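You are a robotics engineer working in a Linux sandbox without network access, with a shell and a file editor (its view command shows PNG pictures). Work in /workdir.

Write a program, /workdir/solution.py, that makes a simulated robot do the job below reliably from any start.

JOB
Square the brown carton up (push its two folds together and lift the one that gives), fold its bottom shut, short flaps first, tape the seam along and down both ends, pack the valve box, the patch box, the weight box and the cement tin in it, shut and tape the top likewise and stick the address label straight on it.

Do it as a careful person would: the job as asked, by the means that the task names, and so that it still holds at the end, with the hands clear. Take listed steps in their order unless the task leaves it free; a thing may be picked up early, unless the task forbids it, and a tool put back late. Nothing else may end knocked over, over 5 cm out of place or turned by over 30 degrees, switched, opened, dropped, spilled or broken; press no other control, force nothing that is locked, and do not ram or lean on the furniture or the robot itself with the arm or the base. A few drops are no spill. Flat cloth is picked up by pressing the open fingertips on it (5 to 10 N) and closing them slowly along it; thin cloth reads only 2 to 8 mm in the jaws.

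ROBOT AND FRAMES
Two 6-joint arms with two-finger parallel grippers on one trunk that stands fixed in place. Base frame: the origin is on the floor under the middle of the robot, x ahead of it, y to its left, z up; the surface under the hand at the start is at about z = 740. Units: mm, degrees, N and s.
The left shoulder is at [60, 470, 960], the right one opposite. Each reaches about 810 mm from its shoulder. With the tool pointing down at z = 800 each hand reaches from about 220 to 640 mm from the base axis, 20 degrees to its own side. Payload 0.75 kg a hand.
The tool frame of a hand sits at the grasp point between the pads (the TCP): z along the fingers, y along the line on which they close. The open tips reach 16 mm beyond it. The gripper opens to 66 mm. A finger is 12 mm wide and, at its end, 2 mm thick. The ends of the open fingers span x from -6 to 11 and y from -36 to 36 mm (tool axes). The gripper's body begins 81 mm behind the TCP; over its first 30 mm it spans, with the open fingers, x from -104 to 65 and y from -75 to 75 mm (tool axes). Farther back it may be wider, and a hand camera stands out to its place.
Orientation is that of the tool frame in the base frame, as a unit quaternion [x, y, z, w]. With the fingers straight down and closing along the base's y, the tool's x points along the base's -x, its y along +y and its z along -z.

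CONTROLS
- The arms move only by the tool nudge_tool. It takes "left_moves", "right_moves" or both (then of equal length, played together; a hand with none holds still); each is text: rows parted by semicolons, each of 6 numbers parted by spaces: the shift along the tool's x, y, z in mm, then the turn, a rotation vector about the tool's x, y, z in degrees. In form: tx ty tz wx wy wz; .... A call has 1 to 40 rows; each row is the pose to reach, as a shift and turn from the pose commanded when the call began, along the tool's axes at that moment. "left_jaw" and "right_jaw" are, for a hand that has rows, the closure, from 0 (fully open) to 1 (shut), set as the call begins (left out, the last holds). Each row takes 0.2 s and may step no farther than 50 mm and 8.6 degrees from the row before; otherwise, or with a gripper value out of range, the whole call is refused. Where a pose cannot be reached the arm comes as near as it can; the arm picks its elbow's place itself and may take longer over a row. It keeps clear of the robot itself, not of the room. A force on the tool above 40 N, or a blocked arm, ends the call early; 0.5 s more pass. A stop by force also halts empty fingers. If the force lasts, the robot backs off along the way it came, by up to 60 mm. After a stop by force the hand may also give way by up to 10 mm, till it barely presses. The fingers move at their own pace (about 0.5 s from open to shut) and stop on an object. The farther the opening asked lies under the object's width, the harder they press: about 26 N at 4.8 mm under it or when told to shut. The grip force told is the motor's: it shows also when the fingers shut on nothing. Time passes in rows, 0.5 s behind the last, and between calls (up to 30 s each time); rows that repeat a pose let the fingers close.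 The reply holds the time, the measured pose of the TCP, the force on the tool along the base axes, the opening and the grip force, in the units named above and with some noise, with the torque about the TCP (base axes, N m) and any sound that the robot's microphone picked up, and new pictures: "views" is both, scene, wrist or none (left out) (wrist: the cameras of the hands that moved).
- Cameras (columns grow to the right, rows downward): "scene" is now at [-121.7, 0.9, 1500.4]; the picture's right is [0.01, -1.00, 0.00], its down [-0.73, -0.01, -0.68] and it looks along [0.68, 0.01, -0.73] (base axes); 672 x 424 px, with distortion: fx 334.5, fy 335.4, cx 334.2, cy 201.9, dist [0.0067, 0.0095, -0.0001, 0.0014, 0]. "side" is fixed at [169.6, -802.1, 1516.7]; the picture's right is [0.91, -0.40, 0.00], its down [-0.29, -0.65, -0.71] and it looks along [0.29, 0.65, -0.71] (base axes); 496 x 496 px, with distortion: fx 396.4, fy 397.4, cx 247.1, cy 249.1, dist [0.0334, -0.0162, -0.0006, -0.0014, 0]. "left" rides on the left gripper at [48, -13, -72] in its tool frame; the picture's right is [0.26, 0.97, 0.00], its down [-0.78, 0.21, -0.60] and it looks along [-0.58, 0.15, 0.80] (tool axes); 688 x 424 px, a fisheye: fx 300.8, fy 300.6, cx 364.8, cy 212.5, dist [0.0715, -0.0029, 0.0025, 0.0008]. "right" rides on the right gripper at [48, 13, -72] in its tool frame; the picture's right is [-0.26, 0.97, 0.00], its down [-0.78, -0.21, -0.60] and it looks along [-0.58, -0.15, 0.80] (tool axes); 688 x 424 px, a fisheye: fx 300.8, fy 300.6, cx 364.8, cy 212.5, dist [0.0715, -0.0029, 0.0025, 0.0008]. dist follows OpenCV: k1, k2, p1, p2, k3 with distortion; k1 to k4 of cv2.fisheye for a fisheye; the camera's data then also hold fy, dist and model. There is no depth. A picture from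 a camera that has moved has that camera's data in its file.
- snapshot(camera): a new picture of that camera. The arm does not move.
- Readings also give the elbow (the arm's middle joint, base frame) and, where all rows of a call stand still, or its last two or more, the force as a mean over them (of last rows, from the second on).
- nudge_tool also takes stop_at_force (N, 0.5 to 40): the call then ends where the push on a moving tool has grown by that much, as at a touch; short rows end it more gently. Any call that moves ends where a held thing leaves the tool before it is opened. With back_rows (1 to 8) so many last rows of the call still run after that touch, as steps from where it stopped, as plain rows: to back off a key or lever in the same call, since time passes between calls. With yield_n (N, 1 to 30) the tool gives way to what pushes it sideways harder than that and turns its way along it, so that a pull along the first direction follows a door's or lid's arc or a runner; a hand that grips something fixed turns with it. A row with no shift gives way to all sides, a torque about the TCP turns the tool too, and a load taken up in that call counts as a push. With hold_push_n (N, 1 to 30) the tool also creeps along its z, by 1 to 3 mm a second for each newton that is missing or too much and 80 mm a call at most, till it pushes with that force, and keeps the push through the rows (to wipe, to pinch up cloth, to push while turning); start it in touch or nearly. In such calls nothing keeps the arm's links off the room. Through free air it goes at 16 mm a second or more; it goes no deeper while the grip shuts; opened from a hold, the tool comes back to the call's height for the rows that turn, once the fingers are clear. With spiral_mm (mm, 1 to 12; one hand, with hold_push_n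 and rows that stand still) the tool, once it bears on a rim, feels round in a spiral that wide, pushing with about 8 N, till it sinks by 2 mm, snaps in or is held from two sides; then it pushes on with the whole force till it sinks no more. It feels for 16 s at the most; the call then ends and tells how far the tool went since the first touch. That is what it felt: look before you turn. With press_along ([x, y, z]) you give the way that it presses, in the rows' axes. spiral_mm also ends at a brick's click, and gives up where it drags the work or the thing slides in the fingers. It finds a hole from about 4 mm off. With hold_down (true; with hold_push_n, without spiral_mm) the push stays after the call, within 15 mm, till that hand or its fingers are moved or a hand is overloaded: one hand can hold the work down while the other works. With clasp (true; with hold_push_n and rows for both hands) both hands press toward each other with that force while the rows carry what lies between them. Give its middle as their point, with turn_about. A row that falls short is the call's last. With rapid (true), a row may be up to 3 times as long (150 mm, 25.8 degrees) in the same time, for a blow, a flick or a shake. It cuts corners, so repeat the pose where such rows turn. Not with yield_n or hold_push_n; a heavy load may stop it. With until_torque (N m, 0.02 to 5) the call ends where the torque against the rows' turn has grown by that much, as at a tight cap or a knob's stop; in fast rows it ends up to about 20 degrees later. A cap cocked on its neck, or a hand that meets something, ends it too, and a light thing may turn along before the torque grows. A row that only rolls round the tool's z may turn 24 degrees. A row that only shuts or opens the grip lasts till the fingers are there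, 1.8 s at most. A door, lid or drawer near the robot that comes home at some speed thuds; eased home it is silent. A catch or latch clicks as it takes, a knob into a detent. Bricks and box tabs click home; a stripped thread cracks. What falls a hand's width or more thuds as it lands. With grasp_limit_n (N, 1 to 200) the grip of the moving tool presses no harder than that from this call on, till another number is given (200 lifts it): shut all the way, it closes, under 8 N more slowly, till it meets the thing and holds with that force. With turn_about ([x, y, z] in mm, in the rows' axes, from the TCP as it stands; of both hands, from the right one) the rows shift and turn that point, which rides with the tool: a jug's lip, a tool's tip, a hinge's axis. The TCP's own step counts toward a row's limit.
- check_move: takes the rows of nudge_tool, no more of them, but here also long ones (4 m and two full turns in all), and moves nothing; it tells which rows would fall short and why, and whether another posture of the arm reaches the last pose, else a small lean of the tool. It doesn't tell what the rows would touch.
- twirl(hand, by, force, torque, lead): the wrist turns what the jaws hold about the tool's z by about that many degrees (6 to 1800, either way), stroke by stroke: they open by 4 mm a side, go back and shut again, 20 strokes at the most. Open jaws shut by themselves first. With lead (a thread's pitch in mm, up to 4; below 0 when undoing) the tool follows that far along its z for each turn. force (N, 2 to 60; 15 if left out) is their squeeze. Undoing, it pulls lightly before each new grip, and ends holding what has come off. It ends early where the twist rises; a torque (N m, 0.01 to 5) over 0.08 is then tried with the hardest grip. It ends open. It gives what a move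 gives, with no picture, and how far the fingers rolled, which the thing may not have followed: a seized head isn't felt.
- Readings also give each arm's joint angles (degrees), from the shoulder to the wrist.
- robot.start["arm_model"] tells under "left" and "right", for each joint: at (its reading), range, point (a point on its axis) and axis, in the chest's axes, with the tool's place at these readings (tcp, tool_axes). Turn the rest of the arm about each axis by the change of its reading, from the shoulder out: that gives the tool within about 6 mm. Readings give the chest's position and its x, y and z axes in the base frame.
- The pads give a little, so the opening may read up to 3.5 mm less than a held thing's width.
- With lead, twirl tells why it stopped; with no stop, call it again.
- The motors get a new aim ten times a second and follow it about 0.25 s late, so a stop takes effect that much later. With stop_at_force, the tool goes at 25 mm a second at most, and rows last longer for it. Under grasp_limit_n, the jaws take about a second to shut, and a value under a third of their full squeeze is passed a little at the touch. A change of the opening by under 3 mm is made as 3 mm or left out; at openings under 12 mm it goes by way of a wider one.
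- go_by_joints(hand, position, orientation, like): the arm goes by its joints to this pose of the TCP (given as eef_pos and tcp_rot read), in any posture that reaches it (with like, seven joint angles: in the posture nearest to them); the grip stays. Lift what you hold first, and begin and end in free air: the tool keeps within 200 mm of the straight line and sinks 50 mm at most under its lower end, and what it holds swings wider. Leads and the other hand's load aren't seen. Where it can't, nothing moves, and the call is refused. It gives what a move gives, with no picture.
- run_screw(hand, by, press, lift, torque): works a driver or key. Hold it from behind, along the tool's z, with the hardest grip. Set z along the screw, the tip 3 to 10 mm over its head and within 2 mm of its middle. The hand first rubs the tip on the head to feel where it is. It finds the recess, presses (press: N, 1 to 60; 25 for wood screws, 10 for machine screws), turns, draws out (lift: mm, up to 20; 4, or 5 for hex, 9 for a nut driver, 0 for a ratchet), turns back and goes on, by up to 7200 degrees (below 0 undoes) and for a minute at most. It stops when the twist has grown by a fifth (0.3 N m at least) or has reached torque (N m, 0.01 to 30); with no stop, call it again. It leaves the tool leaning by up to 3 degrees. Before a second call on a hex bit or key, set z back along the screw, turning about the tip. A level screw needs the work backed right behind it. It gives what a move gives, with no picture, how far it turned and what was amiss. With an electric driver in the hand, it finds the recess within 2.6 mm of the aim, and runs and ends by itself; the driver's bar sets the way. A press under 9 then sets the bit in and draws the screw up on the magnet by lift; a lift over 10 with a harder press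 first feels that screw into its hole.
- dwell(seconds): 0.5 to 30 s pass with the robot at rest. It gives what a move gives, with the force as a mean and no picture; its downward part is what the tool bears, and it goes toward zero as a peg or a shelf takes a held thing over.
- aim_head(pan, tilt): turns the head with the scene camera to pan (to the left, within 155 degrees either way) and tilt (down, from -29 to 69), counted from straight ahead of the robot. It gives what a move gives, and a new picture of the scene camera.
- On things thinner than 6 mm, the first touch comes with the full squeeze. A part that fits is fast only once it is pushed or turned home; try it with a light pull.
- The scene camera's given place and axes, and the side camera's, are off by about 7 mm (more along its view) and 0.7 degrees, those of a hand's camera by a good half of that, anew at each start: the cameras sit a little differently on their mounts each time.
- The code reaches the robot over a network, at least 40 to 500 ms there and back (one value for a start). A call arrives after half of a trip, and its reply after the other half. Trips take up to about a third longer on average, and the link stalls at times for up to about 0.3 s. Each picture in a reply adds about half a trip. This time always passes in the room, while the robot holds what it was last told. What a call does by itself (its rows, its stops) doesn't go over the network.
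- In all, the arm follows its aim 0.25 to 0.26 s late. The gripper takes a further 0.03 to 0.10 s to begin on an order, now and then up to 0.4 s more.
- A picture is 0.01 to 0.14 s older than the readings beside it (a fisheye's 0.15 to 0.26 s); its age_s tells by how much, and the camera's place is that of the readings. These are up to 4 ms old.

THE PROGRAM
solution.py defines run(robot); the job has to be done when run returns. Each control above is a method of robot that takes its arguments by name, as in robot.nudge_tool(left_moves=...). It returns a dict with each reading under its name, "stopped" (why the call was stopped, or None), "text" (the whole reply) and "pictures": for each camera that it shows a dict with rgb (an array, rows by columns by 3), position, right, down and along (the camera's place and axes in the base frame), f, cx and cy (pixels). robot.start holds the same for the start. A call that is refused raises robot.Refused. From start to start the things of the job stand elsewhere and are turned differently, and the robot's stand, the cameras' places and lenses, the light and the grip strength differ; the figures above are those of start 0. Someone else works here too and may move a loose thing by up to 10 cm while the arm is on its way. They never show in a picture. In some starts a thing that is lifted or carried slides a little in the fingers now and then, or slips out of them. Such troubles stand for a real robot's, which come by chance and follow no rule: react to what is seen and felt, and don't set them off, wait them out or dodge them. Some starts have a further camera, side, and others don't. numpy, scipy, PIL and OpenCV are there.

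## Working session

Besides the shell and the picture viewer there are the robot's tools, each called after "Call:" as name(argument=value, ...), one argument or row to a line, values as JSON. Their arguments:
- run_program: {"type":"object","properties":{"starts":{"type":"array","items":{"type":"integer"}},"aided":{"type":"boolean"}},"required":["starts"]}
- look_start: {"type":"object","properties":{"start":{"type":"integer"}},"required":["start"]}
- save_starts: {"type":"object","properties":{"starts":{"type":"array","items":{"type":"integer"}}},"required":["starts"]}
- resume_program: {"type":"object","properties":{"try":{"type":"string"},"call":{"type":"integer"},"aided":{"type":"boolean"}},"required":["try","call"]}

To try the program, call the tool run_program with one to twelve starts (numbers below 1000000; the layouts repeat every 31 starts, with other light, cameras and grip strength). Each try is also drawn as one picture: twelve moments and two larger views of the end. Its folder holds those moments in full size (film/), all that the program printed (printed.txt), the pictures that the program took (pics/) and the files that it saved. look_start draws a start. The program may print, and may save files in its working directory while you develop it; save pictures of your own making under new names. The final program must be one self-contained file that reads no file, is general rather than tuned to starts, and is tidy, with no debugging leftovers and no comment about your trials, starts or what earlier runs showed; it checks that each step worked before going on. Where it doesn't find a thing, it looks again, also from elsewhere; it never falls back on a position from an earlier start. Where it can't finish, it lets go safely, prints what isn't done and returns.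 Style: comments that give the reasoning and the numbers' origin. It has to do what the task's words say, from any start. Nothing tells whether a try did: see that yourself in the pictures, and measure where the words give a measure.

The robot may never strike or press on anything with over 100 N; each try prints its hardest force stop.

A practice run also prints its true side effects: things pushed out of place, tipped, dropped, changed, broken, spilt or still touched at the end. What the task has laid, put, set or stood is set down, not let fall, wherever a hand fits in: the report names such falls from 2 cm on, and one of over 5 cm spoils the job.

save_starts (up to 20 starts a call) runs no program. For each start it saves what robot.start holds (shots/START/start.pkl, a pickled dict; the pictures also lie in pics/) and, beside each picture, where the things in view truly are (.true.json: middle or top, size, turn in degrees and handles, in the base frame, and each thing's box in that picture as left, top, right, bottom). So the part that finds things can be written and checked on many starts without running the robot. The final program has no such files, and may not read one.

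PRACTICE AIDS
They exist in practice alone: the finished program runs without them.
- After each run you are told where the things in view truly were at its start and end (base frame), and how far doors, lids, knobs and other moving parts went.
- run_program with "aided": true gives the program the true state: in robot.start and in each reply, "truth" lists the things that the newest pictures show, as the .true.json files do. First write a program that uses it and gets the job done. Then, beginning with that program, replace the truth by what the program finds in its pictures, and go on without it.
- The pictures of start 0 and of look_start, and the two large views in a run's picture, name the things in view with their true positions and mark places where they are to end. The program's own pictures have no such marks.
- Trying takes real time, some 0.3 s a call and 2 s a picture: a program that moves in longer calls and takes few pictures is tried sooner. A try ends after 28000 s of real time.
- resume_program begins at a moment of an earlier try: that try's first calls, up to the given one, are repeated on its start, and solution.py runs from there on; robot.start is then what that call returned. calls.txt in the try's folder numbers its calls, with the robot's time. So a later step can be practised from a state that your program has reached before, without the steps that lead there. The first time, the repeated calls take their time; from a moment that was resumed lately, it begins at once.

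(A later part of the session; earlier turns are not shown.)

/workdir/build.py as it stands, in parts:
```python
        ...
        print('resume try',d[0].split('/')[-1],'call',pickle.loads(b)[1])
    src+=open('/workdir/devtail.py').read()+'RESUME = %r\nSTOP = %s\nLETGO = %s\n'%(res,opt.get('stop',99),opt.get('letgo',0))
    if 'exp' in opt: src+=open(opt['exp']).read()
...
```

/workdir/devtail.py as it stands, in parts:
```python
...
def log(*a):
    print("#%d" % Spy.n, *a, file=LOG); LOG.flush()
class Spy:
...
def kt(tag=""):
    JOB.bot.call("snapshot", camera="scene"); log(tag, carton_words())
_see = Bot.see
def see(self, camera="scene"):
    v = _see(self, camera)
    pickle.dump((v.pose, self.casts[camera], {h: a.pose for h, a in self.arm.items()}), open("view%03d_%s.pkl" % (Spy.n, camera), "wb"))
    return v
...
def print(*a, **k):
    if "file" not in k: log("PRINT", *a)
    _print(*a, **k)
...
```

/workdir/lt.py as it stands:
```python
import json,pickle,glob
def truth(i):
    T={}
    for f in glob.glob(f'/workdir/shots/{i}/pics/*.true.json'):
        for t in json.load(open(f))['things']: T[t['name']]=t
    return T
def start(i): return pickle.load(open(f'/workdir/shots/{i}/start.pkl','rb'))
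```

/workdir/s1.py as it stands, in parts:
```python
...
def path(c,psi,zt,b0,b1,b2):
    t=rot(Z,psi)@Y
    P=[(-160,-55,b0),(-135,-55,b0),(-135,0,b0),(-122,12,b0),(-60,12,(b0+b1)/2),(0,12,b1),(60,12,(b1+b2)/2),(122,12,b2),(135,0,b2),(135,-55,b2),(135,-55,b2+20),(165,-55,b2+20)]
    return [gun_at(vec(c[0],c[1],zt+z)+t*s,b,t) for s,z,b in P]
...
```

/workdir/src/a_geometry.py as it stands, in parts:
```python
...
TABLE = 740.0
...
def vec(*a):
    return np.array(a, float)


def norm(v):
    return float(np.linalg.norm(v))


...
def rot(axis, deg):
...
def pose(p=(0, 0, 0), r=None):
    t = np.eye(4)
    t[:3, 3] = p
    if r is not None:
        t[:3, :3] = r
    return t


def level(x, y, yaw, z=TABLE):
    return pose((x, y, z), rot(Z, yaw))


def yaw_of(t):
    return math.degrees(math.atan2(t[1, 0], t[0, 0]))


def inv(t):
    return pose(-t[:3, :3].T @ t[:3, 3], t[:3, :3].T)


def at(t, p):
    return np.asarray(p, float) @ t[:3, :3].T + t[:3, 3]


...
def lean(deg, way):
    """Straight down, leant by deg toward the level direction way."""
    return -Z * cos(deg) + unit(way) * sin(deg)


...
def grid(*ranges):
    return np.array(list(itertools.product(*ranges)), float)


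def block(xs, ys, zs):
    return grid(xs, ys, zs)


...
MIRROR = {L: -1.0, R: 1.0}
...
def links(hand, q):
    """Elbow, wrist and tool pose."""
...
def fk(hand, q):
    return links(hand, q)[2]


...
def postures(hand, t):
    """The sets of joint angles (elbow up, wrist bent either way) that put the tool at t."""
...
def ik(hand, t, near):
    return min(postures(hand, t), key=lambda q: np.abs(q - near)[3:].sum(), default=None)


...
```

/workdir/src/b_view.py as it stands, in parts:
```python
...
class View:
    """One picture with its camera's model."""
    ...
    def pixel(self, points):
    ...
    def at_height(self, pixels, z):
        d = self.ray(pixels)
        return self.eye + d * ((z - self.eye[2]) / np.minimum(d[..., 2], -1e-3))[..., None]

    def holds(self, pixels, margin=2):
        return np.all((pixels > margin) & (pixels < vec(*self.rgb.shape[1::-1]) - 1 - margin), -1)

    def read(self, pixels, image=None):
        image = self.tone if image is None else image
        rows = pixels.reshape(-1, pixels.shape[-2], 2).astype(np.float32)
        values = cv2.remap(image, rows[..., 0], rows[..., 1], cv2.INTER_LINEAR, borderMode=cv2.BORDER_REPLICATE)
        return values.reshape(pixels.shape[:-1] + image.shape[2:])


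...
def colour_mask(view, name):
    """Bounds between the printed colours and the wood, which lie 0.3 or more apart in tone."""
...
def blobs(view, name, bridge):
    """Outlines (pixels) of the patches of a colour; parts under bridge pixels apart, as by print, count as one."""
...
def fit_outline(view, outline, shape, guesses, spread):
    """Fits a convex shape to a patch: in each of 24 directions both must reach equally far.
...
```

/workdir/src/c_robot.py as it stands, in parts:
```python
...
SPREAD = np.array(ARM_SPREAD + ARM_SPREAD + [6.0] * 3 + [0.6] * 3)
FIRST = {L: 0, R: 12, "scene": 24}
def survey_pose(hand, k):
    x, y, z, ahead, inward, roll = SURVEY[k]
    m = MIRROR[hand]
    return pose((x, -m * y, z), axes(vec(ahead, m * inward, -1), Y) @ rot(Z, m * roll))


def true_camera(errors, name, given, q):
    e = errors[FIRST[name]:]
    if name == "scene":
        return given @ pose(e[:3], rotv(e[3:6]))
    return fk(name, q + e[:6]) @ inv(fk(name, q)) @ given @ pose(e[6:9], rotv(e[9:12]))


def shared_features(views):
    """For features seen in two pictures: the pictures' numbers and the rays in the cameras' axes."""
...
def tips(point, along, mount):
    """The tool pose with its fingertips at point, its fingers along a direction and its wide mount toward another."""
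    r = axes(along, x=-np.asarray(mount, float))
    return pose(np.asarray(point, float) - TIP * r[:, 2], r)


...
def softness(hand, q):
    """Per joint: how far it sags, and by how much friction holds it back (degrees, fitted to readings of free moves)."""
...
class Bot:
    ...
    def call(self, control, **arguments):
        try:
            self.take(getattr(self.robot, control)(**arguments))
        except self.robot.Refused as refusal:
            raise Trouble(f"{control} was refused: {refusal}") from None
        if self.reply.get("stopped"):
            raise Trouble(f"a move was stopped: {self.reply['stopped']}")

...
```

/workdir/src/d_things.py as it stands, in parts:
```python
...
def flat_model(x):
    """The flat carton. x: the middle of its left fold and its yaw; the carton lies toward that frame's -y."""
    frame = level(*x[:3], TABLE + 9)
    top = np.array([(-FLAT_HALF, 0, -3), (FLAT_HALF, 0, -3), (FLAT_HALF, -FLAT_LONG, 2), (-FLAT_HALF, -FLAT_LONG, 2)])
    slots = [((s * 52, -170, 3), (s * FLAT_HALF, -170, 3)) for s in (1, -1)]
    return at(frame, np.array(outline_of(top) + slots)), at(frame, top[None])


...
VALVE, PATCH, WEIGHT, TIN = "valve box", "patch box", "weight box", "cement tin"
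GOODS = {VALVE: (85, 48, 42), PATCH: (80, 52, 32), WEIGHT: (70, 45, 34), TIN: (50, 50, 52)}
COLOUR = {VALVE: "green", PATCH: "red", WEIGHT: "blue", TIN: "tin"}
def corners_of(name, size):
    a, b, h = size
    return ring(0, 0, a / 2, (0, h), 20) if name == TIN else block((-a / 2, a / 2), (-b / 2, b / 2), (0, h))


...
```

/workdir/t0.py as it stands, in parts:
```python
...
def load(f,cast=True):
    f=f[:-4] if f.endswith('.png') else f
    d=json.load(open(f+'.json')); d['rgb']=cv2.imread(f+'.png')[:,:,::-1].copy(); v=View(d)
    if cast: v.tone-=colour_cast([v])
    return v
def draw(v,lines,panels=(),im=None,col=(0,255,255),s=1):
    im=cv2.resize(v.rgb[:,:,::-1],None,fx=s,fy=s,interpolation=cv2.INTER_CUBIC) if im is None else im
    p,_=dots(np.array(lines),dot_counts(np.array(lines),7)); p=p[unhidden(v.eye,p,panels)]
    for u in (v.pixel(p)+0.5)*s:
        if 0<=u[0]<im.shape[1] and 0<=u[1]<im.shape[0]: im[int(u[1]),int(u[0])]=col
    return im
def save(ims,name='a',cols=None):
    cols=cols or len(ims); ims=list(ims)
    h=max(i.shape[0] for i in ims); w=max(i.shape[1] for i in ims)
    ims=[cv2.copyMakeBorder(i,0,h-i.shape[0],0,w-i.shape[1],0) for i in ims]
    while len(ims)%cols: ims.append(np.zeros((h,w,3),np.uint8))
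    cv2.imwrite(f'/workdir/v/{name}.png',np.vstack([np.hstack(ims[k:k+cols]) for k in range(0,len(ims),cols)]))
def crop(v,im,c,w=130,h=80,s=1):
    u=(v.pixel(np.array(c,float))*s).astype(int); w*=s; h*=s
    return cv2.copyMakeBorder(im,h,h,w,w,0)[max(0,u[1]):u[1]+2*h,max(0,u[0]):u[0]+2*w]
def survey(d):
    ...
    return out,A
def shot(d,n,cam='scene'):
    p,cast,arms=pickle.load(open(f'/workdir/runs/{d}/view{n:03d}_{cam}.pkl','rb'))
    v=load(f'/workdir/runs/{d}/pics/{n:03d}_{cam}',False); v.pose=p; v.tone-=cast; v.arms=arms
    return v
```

View /workdir/v/a.png

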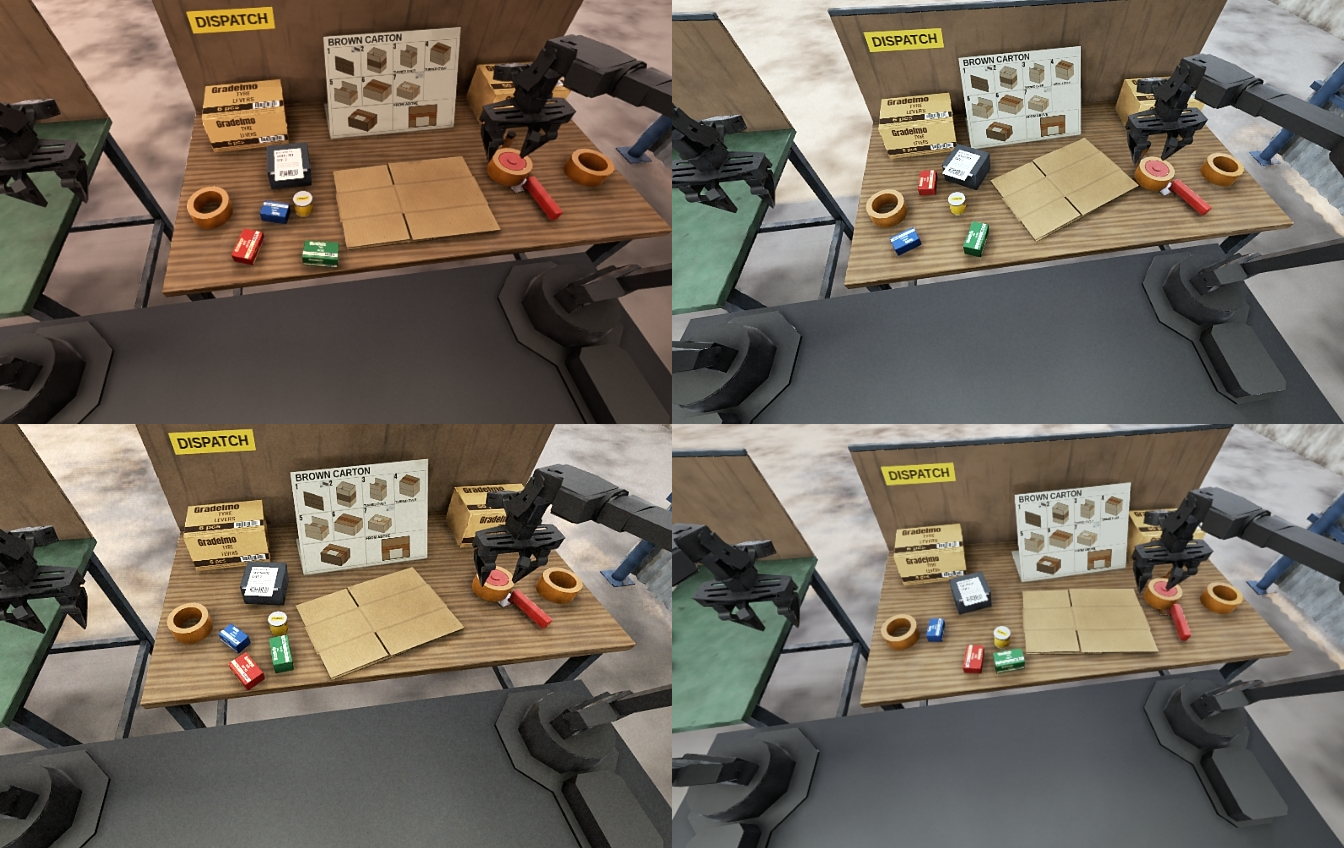

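```bash
cd /workdir && grep -n "" runs/066_start0/calls.txt | head -12 | cut -c1-150; python3 - <<'EOF'
import json
d=json.load(open('/workdir/runs/066_start0/pics/005_left.json')); print({k:v for k,v in d.items()})
EOF
cat > t4.py <<'EOF'
exec(open('t0.py').read())
def rawshots(d):
    out=[]
    for f in sorted(glob.glob(f'runs/{d}/pics/*.png')):
        n=int(os.path.basename(f)[:3]); cam=os.path.basename(f)[4:-4]
        if n<5 or n>28: continue
        v=load(f,False); out.append([cam,v,None,n])
    # joint readings from the given camera pose
    for cam in (L,R):
        for k,s in enumerate([s for s in out if s[0]==cam]):
            st=pickle.load(open(f'shots/{d.split("start")[1]}/start.pkl','rb')); p=st['pictures'][cam]
            q0=np.delete(np.array(st[cam+'_joint angles'],float),2)
            mount=inv(fk(cam,q0))@View(p).pose
            s[2]=ik(cam,s[1].pose@inv(mount),ik(cam,survey_pose(cam,k),q0))
    return out
if __name__=='__main__':
  for s in (0,4,13,22,24):
    d=f'066_start{s}'; sh=rawshots(d); vs,T=survey(d)
    F=shared_features([x[1] for x in sh]); pickle.dump(F,open(f'/tmp/F{s}.pkl','wb'))
    i,j,a,b=F; c=np.array([v.pose for v in vs[:len(sh)]])
    A=np.einsum('nij,nj->ni',c[i,:3,:3],a); B=np.einsum('nij,nj->ni',c[j,:3,:3],b); base=c[j,:3,3]-c[i,:3,3]
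    n=np.cross(A,B); t=np.sum(np.cross(base,B)*n,1)/np.sum(n*n,1); P=c[i,:3,3]+t[:,None]*A
    na,nb=np.cross(base,A),np.cross(base,B); e=np.abs(300*np.sum(na*B,1)/np.sqrt(np.sum(na*na+nb*nb,1)))
    kind=np.array([''.join(sorted((sh[p][0][0],sh[q][0][0]))) for p,q in zip(i,j)])
    print(s,{k:(int((kind==k).sum()),int(((kind==k)&(e<1)).sum())) for k in sorted(set(kind))})
    for k in ('ll','rr'):
        m=(kind==k)&(e<1); print('   ',k,np.histogram(P[m,2],[0,700,725,730,735,740,745,750,755,760,780,830,2000])[0])
EOF
python3 t4.py
```

```text
1:1 0.8 s go_by_joints
2:2 1.6 s go_by_joints
3:3 2.7 s aim_head
4:4 5.3 s nudge_tool
5:5 5.4 s snapshot
6:6 5.5 s snapshot
7:7 8.9 s nudge_tool
8:8 9.0 s snapshot
9:9 9.1 s snapshot
10:10 9.2 s snapshot
11:11 12.4 s nudge_tool
12:12 12.5 s snapshot
{'position': [294.3, 366.5, 1032.9], 'right': [0.7092, 0.705, 0.0017], 'down': [0.5667, -0.5715, 0.5935], 'along': [0.4195, -0.42, -0.8048], 'f': 300.8, 'cx': 364.8, 'cy': 212.5, 'fy': 300.6, 'dist': [0.0715, -0.0029, 0.0025, 0.0008], 'model': 'fisheye', 'age_s': 0.189}
0 {np.str_('ll'): (621, 537), np.str_('lr'): (625, 200), np.str_('ls'): (164, 147), np.str_('rr'): (741, 662), np.str_('rs'): (261, 230)}
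    ll [ 60   6   1   9  28  28   8   4  18 138  80 134]
    rr [  4   2   3   1  36  44  24  28  15  52 143 310]
4 {np.str_('ll'): (689, 615), np.str_('lr'): (510, 327), np.str_('ls'): (137, 114), np.str_('rr'): (500, 454), np.str_('rs'): (135, 119)}
    ll [ 33   6   8  16  28  15  18  11  30 128  90 226]
    rr [  7   3  13  48  44  12  18  15   2  51  84 157]
13 {np.str_('ll'): (424, 340), np.str_('lr'): (492, 248), np.str_('ls'): (163, 135), np.str_('rr'): (440, 362), np.str_('rs'): (163, 121)}
    ll [33  5  0  6 25  5  7  2 16 69 52 92]
    rr [  0   4   3  13  21  32   8  16   7  38 113 107]
22 {np.str_('ll'): (440, 363), np.str_('lr'): (467, 154), np.str_('ls'): (87, 56), np.str_('rr'): (637, 535), np.str_('rs'): (146, 136)}
    ll [ 37   5   4  11  29  17   8   9  11 109  46  69]
    rr [  3   4   3   8  39  30  28   9   9  48 111 239]
24 {np.str_('ll'): (709, 645), np.str_('lr'): (804, 360), np.str_('ls'): (119, 88), np.str_('rr'): (675, 572), np.str_('rs'): (94, 59)}
    ll [ 39   1   1   1  17  12   7  11  14 180 105 246]
    rr [  3   0   0   5  25  13  16  40  29  84 143 213]
```

```bash
cd /workdir && cat > t5.py <<'EOF'
__name__='x'; exec(open('t4.py').read())
def true_errors(d,sh):
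    obs=[]
    for k,(cam,v,q,n) in enumerate(sh):
        for name,t in pickle.load(open(f'runs/{d}/truth{n:03d}.pkl','rb')).items():
            if 'box' in t and 'size' in t and 'centre' in t and len(t['size'])==3 and 'tin' not in name and 'roll' not in name and 'gun' not in name:
                a,b,c=np.array(t['size'])/2; P=at(level(*t['centre'][:2],t['yaw'],t['centre'][2]),block((-a,a),(-b,b),(-c,c)))
                if v.holds(np.reshape(t['box'],(2,2)),0).all(): obs.append((k,P,np.array(t['box'],float)))
    given=[s[1].pose.copy() for s in sh]
    def f(e):
        for s,g in zip(sh,given): s[1].pose=true_camera(e,s[0],g,s[2])
        r=[]
        for k,P,box in obs:
            u=sh[k][1].pixel(P); r.append(np.r_[u.min(0),u.max(0)]+e[30:]-box)
        return np.r_[np.concatenate(r),0.3*e[:30]/SPREAD]
    r=least_squares(f,np.zeros(34),loss='soft_l1'); 
    for s,g in zip(sh,given): s[1].pose=g
    return r.x,np.median(np.abs(r.fun)),len(obs)
TEST={L:[tips((400,50,760),lean(20,-Y),X),tips((420,-80,930),lean(50,-Y),Z),tips((350,200,760),-Z,X)],R:[tips((400,-350,760),lean(25,Y),Y),tips((380,-200,930),lean(10,X),-X),tips((450,-550,770),lean(35,X),-X)]}
def judge(e,te,sh):
    out=[]
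    for h in (L,R):
        d=[]
        for t in TEST[h]:
            q=postures(h,t)[0]; d.append(fk(h,q+e[FIRST[h]:][:6])[:3,3]-fk(h,q+te[FIRST[h]:][:6])[:3,3])
        out.append(np.mean(d,0))
    s=[x for x in sh if x[0]=='scene'][0][1]; g=s.pose; s.pose=true_camera(te,'scene',g,None); u=s.pixel(vec(400,-170,830)); s.pose=true_camera(e,'scene',g,None); p=s.at_height(u,830)-(400,-170,830); s.pose=g
    return 'L %s R %s scene %s'%(out[0],out[1],p[:2])
if len(sys.argv)>1:
  for s in (0,4,13,22,24):
    d=f'066_start{s}'; sh=rawshots(d); te,med,n=true_errors(d,sh); pickle.dump(te,open(f'runs/{d}/true_errors.pkl','wb'))
    e=np.array(open(f'runs/{d}/log.txt').read().split('[')[1].split(']')[0].split(),float)
    print(s,'%.2f'%med,n,te[30:]); print('  true',te[:30]); print('  est ',e); print('  ',judge(e,te,sh))
EOF
python3 t5.py 1
```

```text
Traceback (most recent call last):
  File "/workdir/t5.py", line 31, in <module>
    d=f'066_start{s}'; sh=rawshots(d); te,med,n=true_errors(d,sh); pickle.dump(te,open(f'runs/{d}/true_errors.pkl','wb'))
                                                ~~~~~~~~~~~^^^^^^
  File "/workdir/t5.py", line 5, in true_errors
    for name,t in pickle.load(open(f'runs/{d}/truth{n:03d}.pkl','rb')).items():
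                              ~~~~^^^^^^^^^^^^^^^^^^^^^^^^^^^^^^^^^^^
FileNotFoundError: [Errno 2] No such file or directory: 'runs/066_start0/truth011.pkl'
```

```bash
cd /workdir && ls runs/066_start0/ runs/066_start0/pics | tr '\n' ' ' | sed 's/[0-9]*_[a-z]*.json//g'; cat runs/066_start0/calls.txt | tr '\n' ';' | cut -c1-900
```

```text
runs/066_start0/: calls.txt film film.png log.txt pics printed.txt solution.py stage01.pkl survey.pkl truth000.pkl truth003.pkl truth005.pkl truth006.pkl truth008.pkl truth009.pkl truth010.pkl truth012.pkl truth013.pkl truth015.pkl truth016.pkl truth018.pkl truth019.pkl truth021.pkl truth022.pkl truth024.pkl truth025.pkl truth027.pkl truth028.pkl truth030.pkl view030_scene.pkl  runs/066_start0/pics:  000_left.png  000_right.png  000_scene.png  000_side.png  003_scene.png  005_left.png  006_right.png  009_left.png  010_right.png  011_scene.png  013_left.png  014_right.png  017_left.png  018_right.png  020_left.png  021_right.png  024_left.png  025_right.png  027_left.png  028_right.png  031_left.png  032_right.png  035_scene.png 1 0.8 s go_by_joints;2 1.6 s go_by_joints;3 2.7 s aim_head;4 5.3 s nudge_tool;5 5.4 s snapshot;6 5.5 s snapshot;7 8.9 s nudge_tool;8 9.0 s snapshot;9 9.1 s snapshot;10 9.2 s snapshot;11 12.4 s nudge_tool;12 12.5 s snapshot;13 12.6 s snapshot;14 16.4 s nudge_tool;15 16.4 s snapshot;16 16.5 s snapshot;17 20.6 s nudge_tool;18 20.6 s snapshot;19 20.7 s snapshot;20 24.8 s nudge_tool;21 24.8 s snapshot;22 24.9 s snapshot;23 29.3 s nudge_tool;24 29.4 s snapshot;25 29.5 s snapshot;26 32.5 s nudge_tool;27 32.6 s snapshot;28 32.7 s snapshot;29 59.2 s nudge_tool;30 59.3 s snapshot;
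```

```bash
cd /workdir && python3 - <<'EOF'
s=open('t4.py').read()
s=s.replace("if n<5 or n>28: continue\n        v=load(f,False); out.append([cam,v,None,n])","if n<5 or len(out)==17: continue\n        v=load(f,False); out.append([cam,v,None,[5,6,8,9,10,12,13,15,16,18,19,21,22,24,25,27,28][len(out)]])")
open('t4.py','w').write(s)
s=open('devtail.py').read()
s=s.replace('''    pickle.dump((v.pose, self.casts[camera], {h: a.pose for h, a in self.arm.items()}), open("view%03d_%s.pkl" % (Spy.n, camera), "wb"))''','''    cv2.imwrite("s%03d_%s.png" % (Spy.n, camera), v.rgb[:, :, ::-1])
    pickle.dump(({k: x for k, x in vars(v).items() if k not in ("rgb", "tone")}, self.casts[camera], {h: a.pose for h, a in self.arm.items()}), open("s%03d_%s.pkl" % (Spy.n, camera), "wb"))''')
s=s.replace('''JOB.bot.call("snapshot", camera="scene"); log(tag''','''JOB.bot.see(); log(tag''')
open('devtail.py','w').write(s)
s=open('t0.py').read()
s=s[:s.index('def shot(')]+'''def shot(d,n):
    f=glob.glob(f'/workdir/runs/{d}*/s{n:03d}_*.pkl')[0]; w,cast,arms=pickle.load(open(f,'rb'))
    v=View.__new__(View); vars(v).update(w); v.rgb=cv2.imread(f[:-3]+'png')[:,:,::-1].copy()
    r,g,b=np.moveaxis(np.log(v.rgb.astype(np.float32)+4),2,0); v.tone=np.dstack([r-g,g-b,(r+g+b)/3])-cast; v.arms=arms
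    t=os.path.dirname(f)+f'/truth{n:03d}.pkl'; v.T=pickle.load(open(t,'rb')) if os.path.exists(t) else {}
    return v
'''
open('t0.py','w').write(s)
EOF
python3 t5.py 1
```

```text
Traceback (most recent call last):
  File "/workdir/t5.py", line 31, in <module>
    d=f'066_start{s}'; sh=rawshots(d); te,med,n=true_errors(d,sh); pickle.dump(te,open(f'runs/{d}/true_errors.pkl','wb'))
                                                ~~~~~~~~~~~^^^^^^
  File "/workdir/t5.py", line 16, in true_errors
    r=least_squares(f,np.zeros(34),loss='soft_l1');
  File "/workdir/t5.py", line 15, in f
    return np.r_[np.concatenate(r),0.3*e[:30]/SPREAD]
                 ~~~~~~~~~~~~~~^^^
ValueError: need at least one array to concatenate
```

```bash
cd /workdir && python3 - <<'EOF'
import pickle
for n in (5,8,10):
    T=pickle.load(open(f'/workdir/runs/066_start0/truth{n:03d}.pkl','rb'))
    print(n,[(k,list(t.keys())) for k,t in T.items()][:3],len(T))
EOF
ls runs/066_start0/pics/ | grep true | head -3; ls runs/037_start8/pics | grep true | head -3
```

```text
5 [('brown carton', ['name', 'centre', 'size', 'yaw', 'tilt', 'foot_top_z']), ('valve box', ['name', 'centre', 'size', 'yaw', 'tilt', 'foot_top_z']), ('brown carton inside', ['name', 'top', 'size', 'yaw'])] 16
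8 [('valve box', ['name', 'centre', 'size', 'yaw', 'tilt', 'foot_top_z']), ('brown carton inside', ['name', 'top', 'size', 'yaw']), ('patch box', ['name', 'centre', 'size', 'yaw', 'tilt', 'foot_top_z'])] 16
10 [('valve box', ['name', 'centre', 'size', 'yaw', 'tilt', 'foot_top_z']), ('brown carton inside', ['name', 'top', 'size', 'yaw']), ('patch box', ['name', 'centre', 'size', 'yaw', 'tilt', 'foot_top_z'])] 16
```

```bash
cd /workdir && cat > t6.py <<'EOF'
exec(open('t0.py').read())
vs,T=survey('066_start0'); t=T['brown carton']; F=level(*t['centre'][:2],t['yaw']+90)@pose((0,121,0)); x=(*F[:2,3],yaw_of(F))
ims=[cv2.resize(draw(v,*flat_model(x)),None,fx=0.56,fy=0.56,interpolation=cv2.INTER_AREA) for v in vs if v.name!='scene']
save(ims,'a',4)
EOF
python3 t6.py
```

```text
(no output)
```

View /workdir/v/a.png

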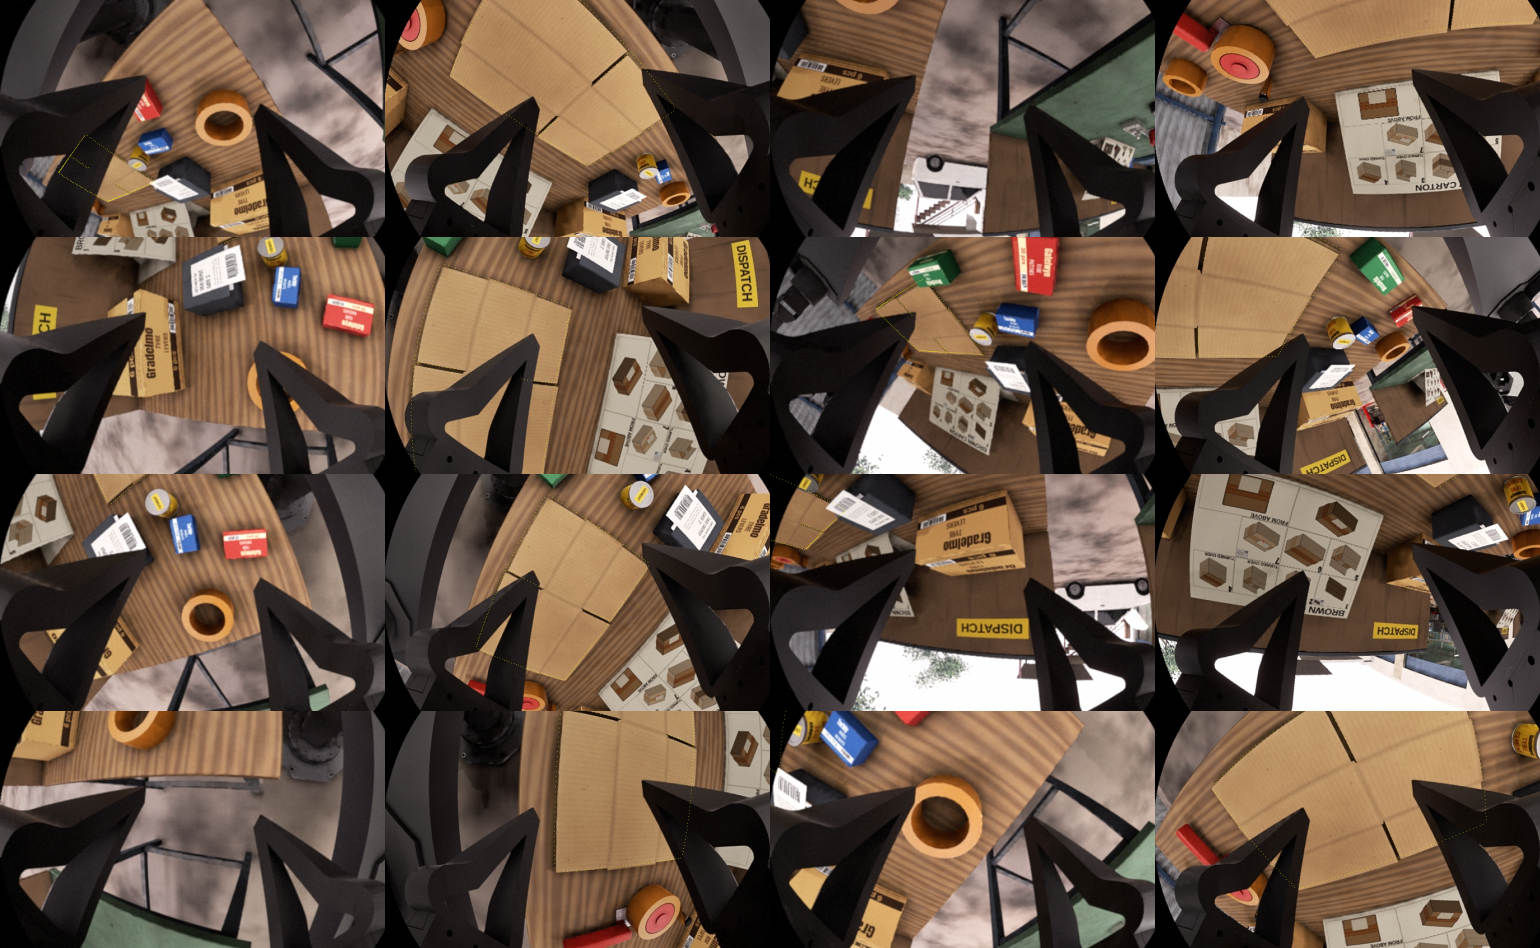

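```bash
cd /workdir && cat > t7.py <<'EOF'
__name__='x'; exec(open('t4.py').read())
def grav(h,q):
    s,_=softness(h,q); t=fk(h,q); e,w,_=links(h,q); m=MIRROR[h]
    r3=rot(Z,m*q[0])@rot(Y,q[1]+q[2]); a4=m*r3[:,2]; a5=(r3@rot(Z,m*q[3]))[:,1]
    tq=np.cross(t[:3,2],-Z)
    return vec(0,s[1]/1.55,s[2]/0.7,tq@a4,tq@a5,0)
def cam(e,name,g,q):
    if name=='scene' or len(e)==30: return true_camera(e,name,g,q)
    f=e[:30].copy(); f[FIRST[name]:FIRST[name]+6]+=grav(name,q)*np.r_[0,e[30:34],0]
    return true_camera(f,name,g,q)
def solve(sh,F,e0,plane,flex,spread=SPREAD):
    i,j,ra,rb=F; sp=np.r_[spread,[1,1,1,1]] if flex else spread; e=np.r_[e0,[0]*4] if flex else e0.copy()
    def geo(e):
        c=np.array([cam(e,n,v.pose,q) for n,v,q,_ in sh]); a=np.einsum('nij,nj->ni',c[i,:3,:3],ra); b=np.einsum('nij,nj->ni',c[j,:3,:3],rb); base=c[j,:3,3]-c[i,:3,3]
        na,nb=np.cross(base,a),np.cross(base,b); m=300*np.sum(na*b,1)/np.sqrt(np.sum(na*na+nb*nb,1))
        n=np.cross(a,b); t=np.sum(nb*n,1)/np.sum(n*n,1); P=c[i,:3,3]+t[:,None]*a
        return m,P,t/300/np.linalg.norm(n,axis=1)
    for rnd in range(2):
        m,P,k=geo(e); ok=np.abs(m)<1.5; low=ok&(np.abs(P[:,2]-TABLE)<9)&(k<4)&(k>0)
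        def f(e):
            m,P,_=geo(e); z=(P[low,2]-TABLE)/k[low]
            return np.r_[np.tanh(m[ok]),np.tanh(z/1.5)*1.5*plane,0.7*e/sp]
        r=least_squares(f,e,max_nfev=15); e=r.x
    m,P,k=geo(e); return e,r,P,ok,low,np.median(np.abs(m[ok]))
def check(sh,e,T,casts):
    out={}
    for n,v,q,_ in sh:
        w=View.__new__(View); vars(w).update(vars(v)); w.pose=cam(e,n,v.pose,q); w.tone=v.tone-casts[n]
        for name in (VALVE,PATCH,WEIGHT):
            key=(_,name)
            if key not in cache:
                f=[(fit_outline(w,o,lambda x:at(level(*x),corners_of(name,GOODS[name])),[(*T[name]['centre'][:2],T[name]['yaw'])],vec(30,30,60)),o) for o in blobs(w,COLOUR[name],5) if norm(w.at_height(o,760).mean(0)-T[name]['centre'])<40]
                cache[key]=next((o for (x,miss),o in f if miss<(5.5 if n=='scene' else 2.6)),None)
            if cache[key] is not None:
                x,_m=fit_outline(w,cache[key],lambda x:at(level(*x),corners_of(name,GOODS[name])),[(*T[name]['centre'][:2],T[name]['yaw'])],vec(30,30,60))
                out.setdefault(n[0],[]).append(x[:2]-T[name]['centre'][:2])
    return ' '.join('%s%s'%(k,np.median(v,0)) for k,v in sorted(out.items()))
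for s in (0,4,13,22,24):
    d=f'066_start{s}'; sh=rawshots(d); F=pickle.load(open(f'/tmp/F{s}.pkl','rb')); vs,T=survey(d); casts=pickle.load(open(f'runs/{d}/survey.pkl','rb'))[1]; cache={}
    e0=np.array(open(f'runs/{d}/log.txt').read().split('[')[1].split(']')[0].split(),float)
    for plane,flex in ((0,0),(1,0),(1,1)):
        e,r,P,ok,low,med=solve(sh,F,e0,plane,flex); lab=ok&(np.linalg.norm(P-T['address label']['centre'],axis=1)<50)&(np.abs(P[:,2]-815)<15)
        sd=np.sqrt(np.diag(np.linalg.inv(r.jac.T@r.jac)))*0.5
        print(s,plane,flex,'cost %.1f med %.3f'%(r.cost,med),'table %.1f label %.1f'%(np.median(P[low,2]),np.median(P[lab,2])),check(sh,e,T,casts),'L',e[:3]*10,'R',e[12:15]*10,e[30:]*10, 'sd',sd[:3]*10 if plane+flex==0 else '')
EOF
time python3 t7.py
```

```text
0 0 0 cost 105.2 med 0.201 table 741.7 label 817.6 l[ 7.1 -4. ] r[4.8 3.1] s[ 8.4 -0.2] L [-9.5 -5.3  1.3] R [-2.1 -1.8 -0.6] [] sd [0.4 0.8 0.6]
0 1 0 cost 132.5 med 0.206 table 740.4 label 816.0 l[ 7.1 -3.2] r[4.9 2.1] s[ 7.8 -0.2] L [-10.   -3.7   0.8] R [-2.4 -0.2 -1.1] [] sd 
0 1 1 cost 130.3 med 0.198 table 740.5 label 815.9 l[ 7.3 -3.2] r[5.  2.3] s[ 7.9 -0.3] L [-10.3  -3.1  -0.4] R [-2.5  0.4 -2.5] [ 0.2  1.   0.5 -0.9] sd 
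4 0 0 cost 79.6 med 0.183 table 737.5 label 811.8 l[ 9.4 -3.9] s[ 8.3 -5.9] L [-10.8   4.7  -4.6] R [-13.5   3.9   1.8] [] sd [0.5 1.  0.8]
4 1 0 cost 110.8 med 0.191 table 740.0 label 814.0 l[ 9.9 -6.4] s[10.2 -6.8] L [-9.   2.2 -4.2] R [-13.2   0.6   3.2] [] sd 
4 1 1 cost 107.4 med 0.186 table 740.1 label 816.2 l[ 8.8 -6.3] s[ 9.2 -6.7] L [-8.8 -2.  -3.2] R [-12.9  -3.7   4.5] [ 4.5  1.1  1.2 -1.4] sd 
13 0 0 cost 65.6 med 0.183 table 739.9 label 812.8 l[-5.  -3.4] s[-2.6 -2.6] L [ 0.3 -0.8  2.3] R [ 4.9  7.8 -7.7] [] sd [0.5 1.2 1. ]
13 1 0 cost 88.9 med 0.186 table 740.2 label 812.9 l[-5.1 -3. ] s[-2.6 -2.2] L [ 0.1 -1.   2.7] R [ 5.1  7.8 -7.7] [] sd 
13 1 1 cost 87.8 med 0.180 table 740.1 label 813.1 l[-4.8 -2.5] s[-2.6 -1.9] L [-0.3 -2.5  7. ] R [ 5.1  6.6 -3.6] [ 1.8 -9.5  1.1  0.8] sd 
22 0 0 cost 73.4 med 0.195 table 738.8 label 812.0 l[4.3 3.9] r[5.  4.9] s[6.9 4.7] L [ 1.6  3.6 -2.5] R [-20.2   1.5   0.5] [] sd [0.6 1.6 1.2]
22 1 0 cost 103.3 med 0.206 table 740.0 label 812.6 l[4.5 3.4] r[4.7 5.2] s[6.8 4.9] L [ 2.2  3.2 -2.6] R [-20.    0.1   1.2] [] sd 
22 1 1 cost 99.4 med 0.195 table 740.1 label 813.1 l[4.2 3.6] r[4.3 5.2] s[6.3 5.2] L [ 1.9  1.4 -3. ] R [-20.2  -0.7  -0.2] [ 2.2  1.5  0.7 -1.9] sd 
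24 0 0 cost 81.6 med 0.175 table 740.8 label 814.2 l[1.8 1.6] s[-0.3  2.2] L [18.2  1.9 -1.2] R [5.6 1.8 2.2] [] sd [0.3 0.5 0.5]
24 1 0 cost 94.9 med 0.177 table 740.2 label 814.2 l[1.8 1.1] s[-0.1  1.8] L [18.7  1.8 -1.3] R [5.4 1.4 2.5] [] sd 
24 1 1 cost 94.8 med 0.177 table 740.2 label 814.3 l[1.4 0.8] s[-0.2  1.7] L [19.   1.3 -3. ] R [5.6 0.8 1. ] [-0.2  5.   0.7 -0.7] sd 
real	0m50.420s
user	1m16.578s
sys	0m0.411s
```

```bash
cd /workdir
cat > t6.py <<'EOF'
exec(open('t0.py').read())
ims=[]
for s,k in ((4,5),(4,9),(13,5),(13,15),(24,15),(4,17),(13,17),(22,17)):
    vs,T=survey(f'066_start{s}'); v=vs[k]
    im=v.rgb[:,:,::-1].copy(); m=im//3
    for n,c in dict(green=(0,255,0),blue=(255,80,0),red=(0,0,255),yellow=(0,255,255),white=(255,255,255)).items(): m[colour_mask(v,n)]=c
    c=T[WEIGHT]['centre']; z=2 if v.fisheye else 4
    ims+= [cv2.resize(crop(v,i,c,190//z,130//z),None,fx=z,fy=z,interpolation=cv2.INTER_NEAREST)[:256,:376] for i in (im,m)]
    u=v.pixel(np.array(c,float)).astype(int); p=v.tone[u[1]-8:u[1]+9:4,u[0]-8:u[0]+9:4].reshape(-1,3); print(np.round(p[np.argsort(p[:,1])[[2,8,14]]]*100))
save(ims,'a',4)
EOF
python3 t6.py | tr -d '\n' | sed 's/\]\]/]]\n/g'
```

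```text
[[-39. -27.  12.] [-34. -22.  13.] [-19.  -8.  32.]]
[[-38. -29.  11.] [-41. -27.   7.] [-20. -10.  30.]]
[[-45. -35.  14.] [-32. -25.  18.] [-17. -13.  40.]]
[[-30. -23.  28.] [ -6.  -1.  60.] [ 18.   7. -69.]]
[[  10.    7.  -95.] [   6.    9.  -93.] [  18.   10. -102.]]
[[-108.  -77. -185.] [ -51.  -40.   -3.] [ -24.  -20.   25.]]
[[-42. -48. -39.] [-51. -41.  -1.] [-24. -23.  28.]]
[[-56. -60. -96.] [-16. -33. -88.] [-10. -15.  21.]]
```

View /workdir/v/a.png

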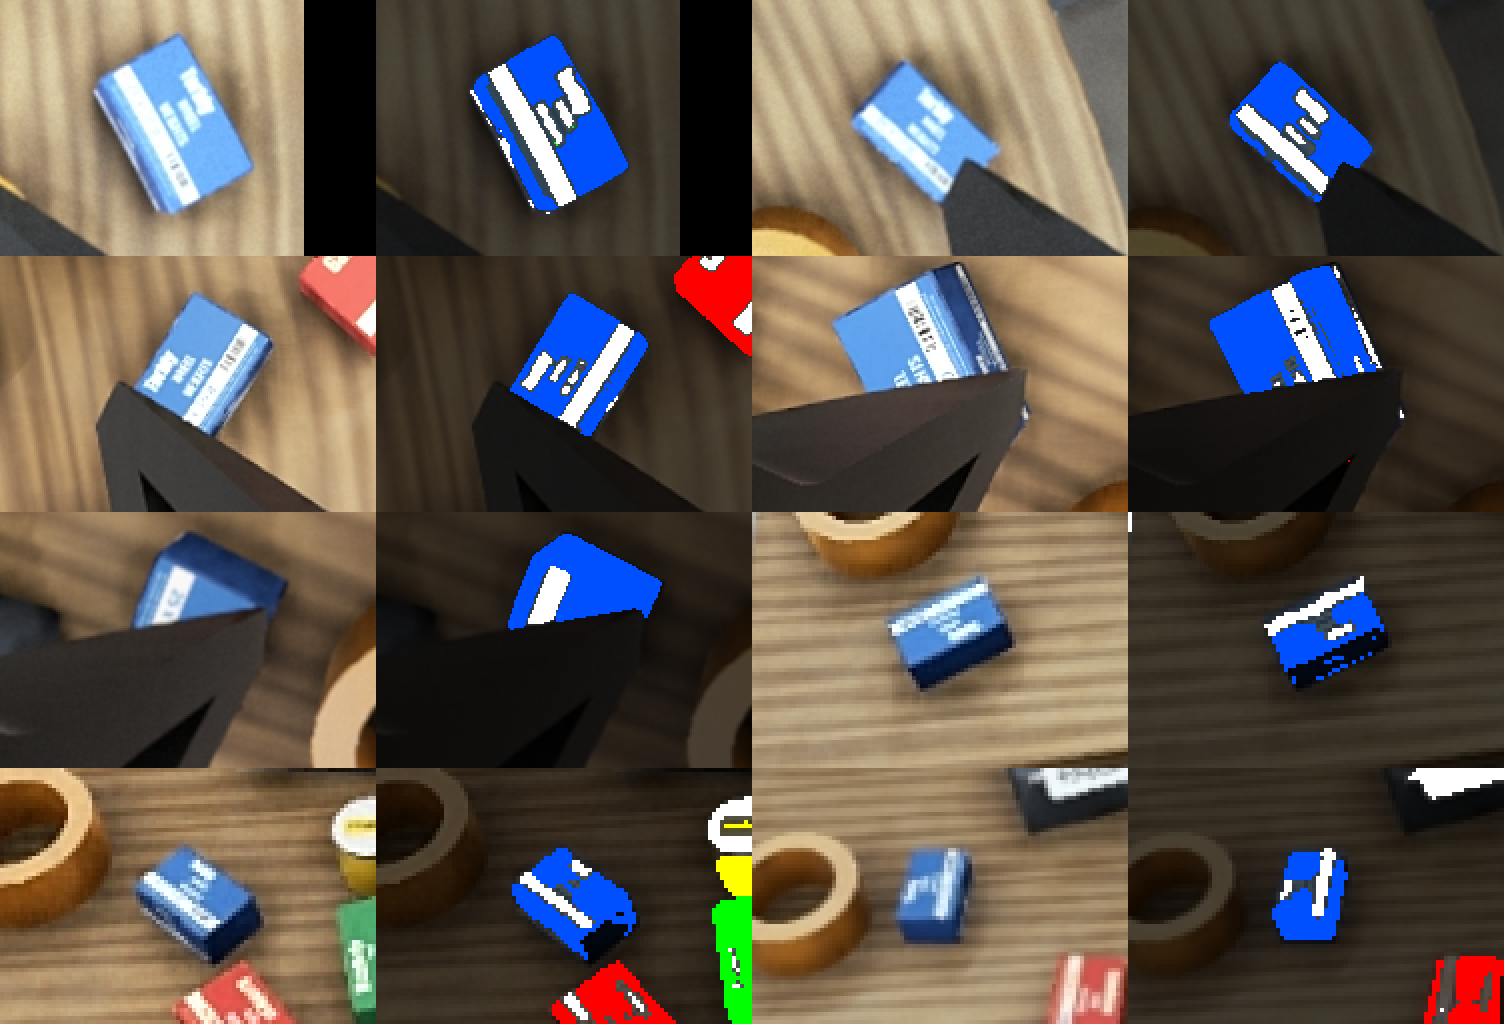

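```bash
cd /workdir && cat > t6.py <<'EOF'
exec(open('t0.py').read())
def ortho(v,F,w,h,s=2):
    g=grid(np.arange(h,-h,-1/s),np.arange(w,-w,-1/s),[0]); p=v.pixel(at(F,g)).reshape(2*h*s,2*w*s,2)
    return v.read(p,v.rgb)[:,:,::-1]
ims=[]
for s,k in ((0,5),(0,9),(24,5),(24,17)):
    vs,T=survey(f'066_start{s}'); t=T['address label']; ims.append(ortho(vs[k],level(*t['centre'][:2],t['yaw']+90,815),100,100))
for s,k in ((24,3),(24,14),(4,14),(24,17)):
    vs,T=survey(f'066_start{s}'); t=T['red tape gun']; G=level(*t['centre'][:2],t['yaw'],795)@pose((141.5-140,-50.5+40,0)); ims.append(ortho(vs[k],G,200,200,1))
print(T['red tape gun'],T['label feeder'])
save(ims,'a',4)
EOF
python3 t6.py
```

```text
{'name': 'red tape gun', 'centre': [479.0, -542.0, 769.0], 'size': [307.0, 125.0, 58.0], 'yaw': -5.0, 'tilt': 0, 'foot_top_z': [740.0, 798.0], 'handles': [[384.0, -550.0, 769.0]]} {'name': 'label feeder', 'centre': [539.0, 70.0, 777.0], 'size': [120.0, 118.0, 75.0], 'yaw': -88.0, 'tilt': 0, 'foot_top_z': [740.0, 815.0]}
```

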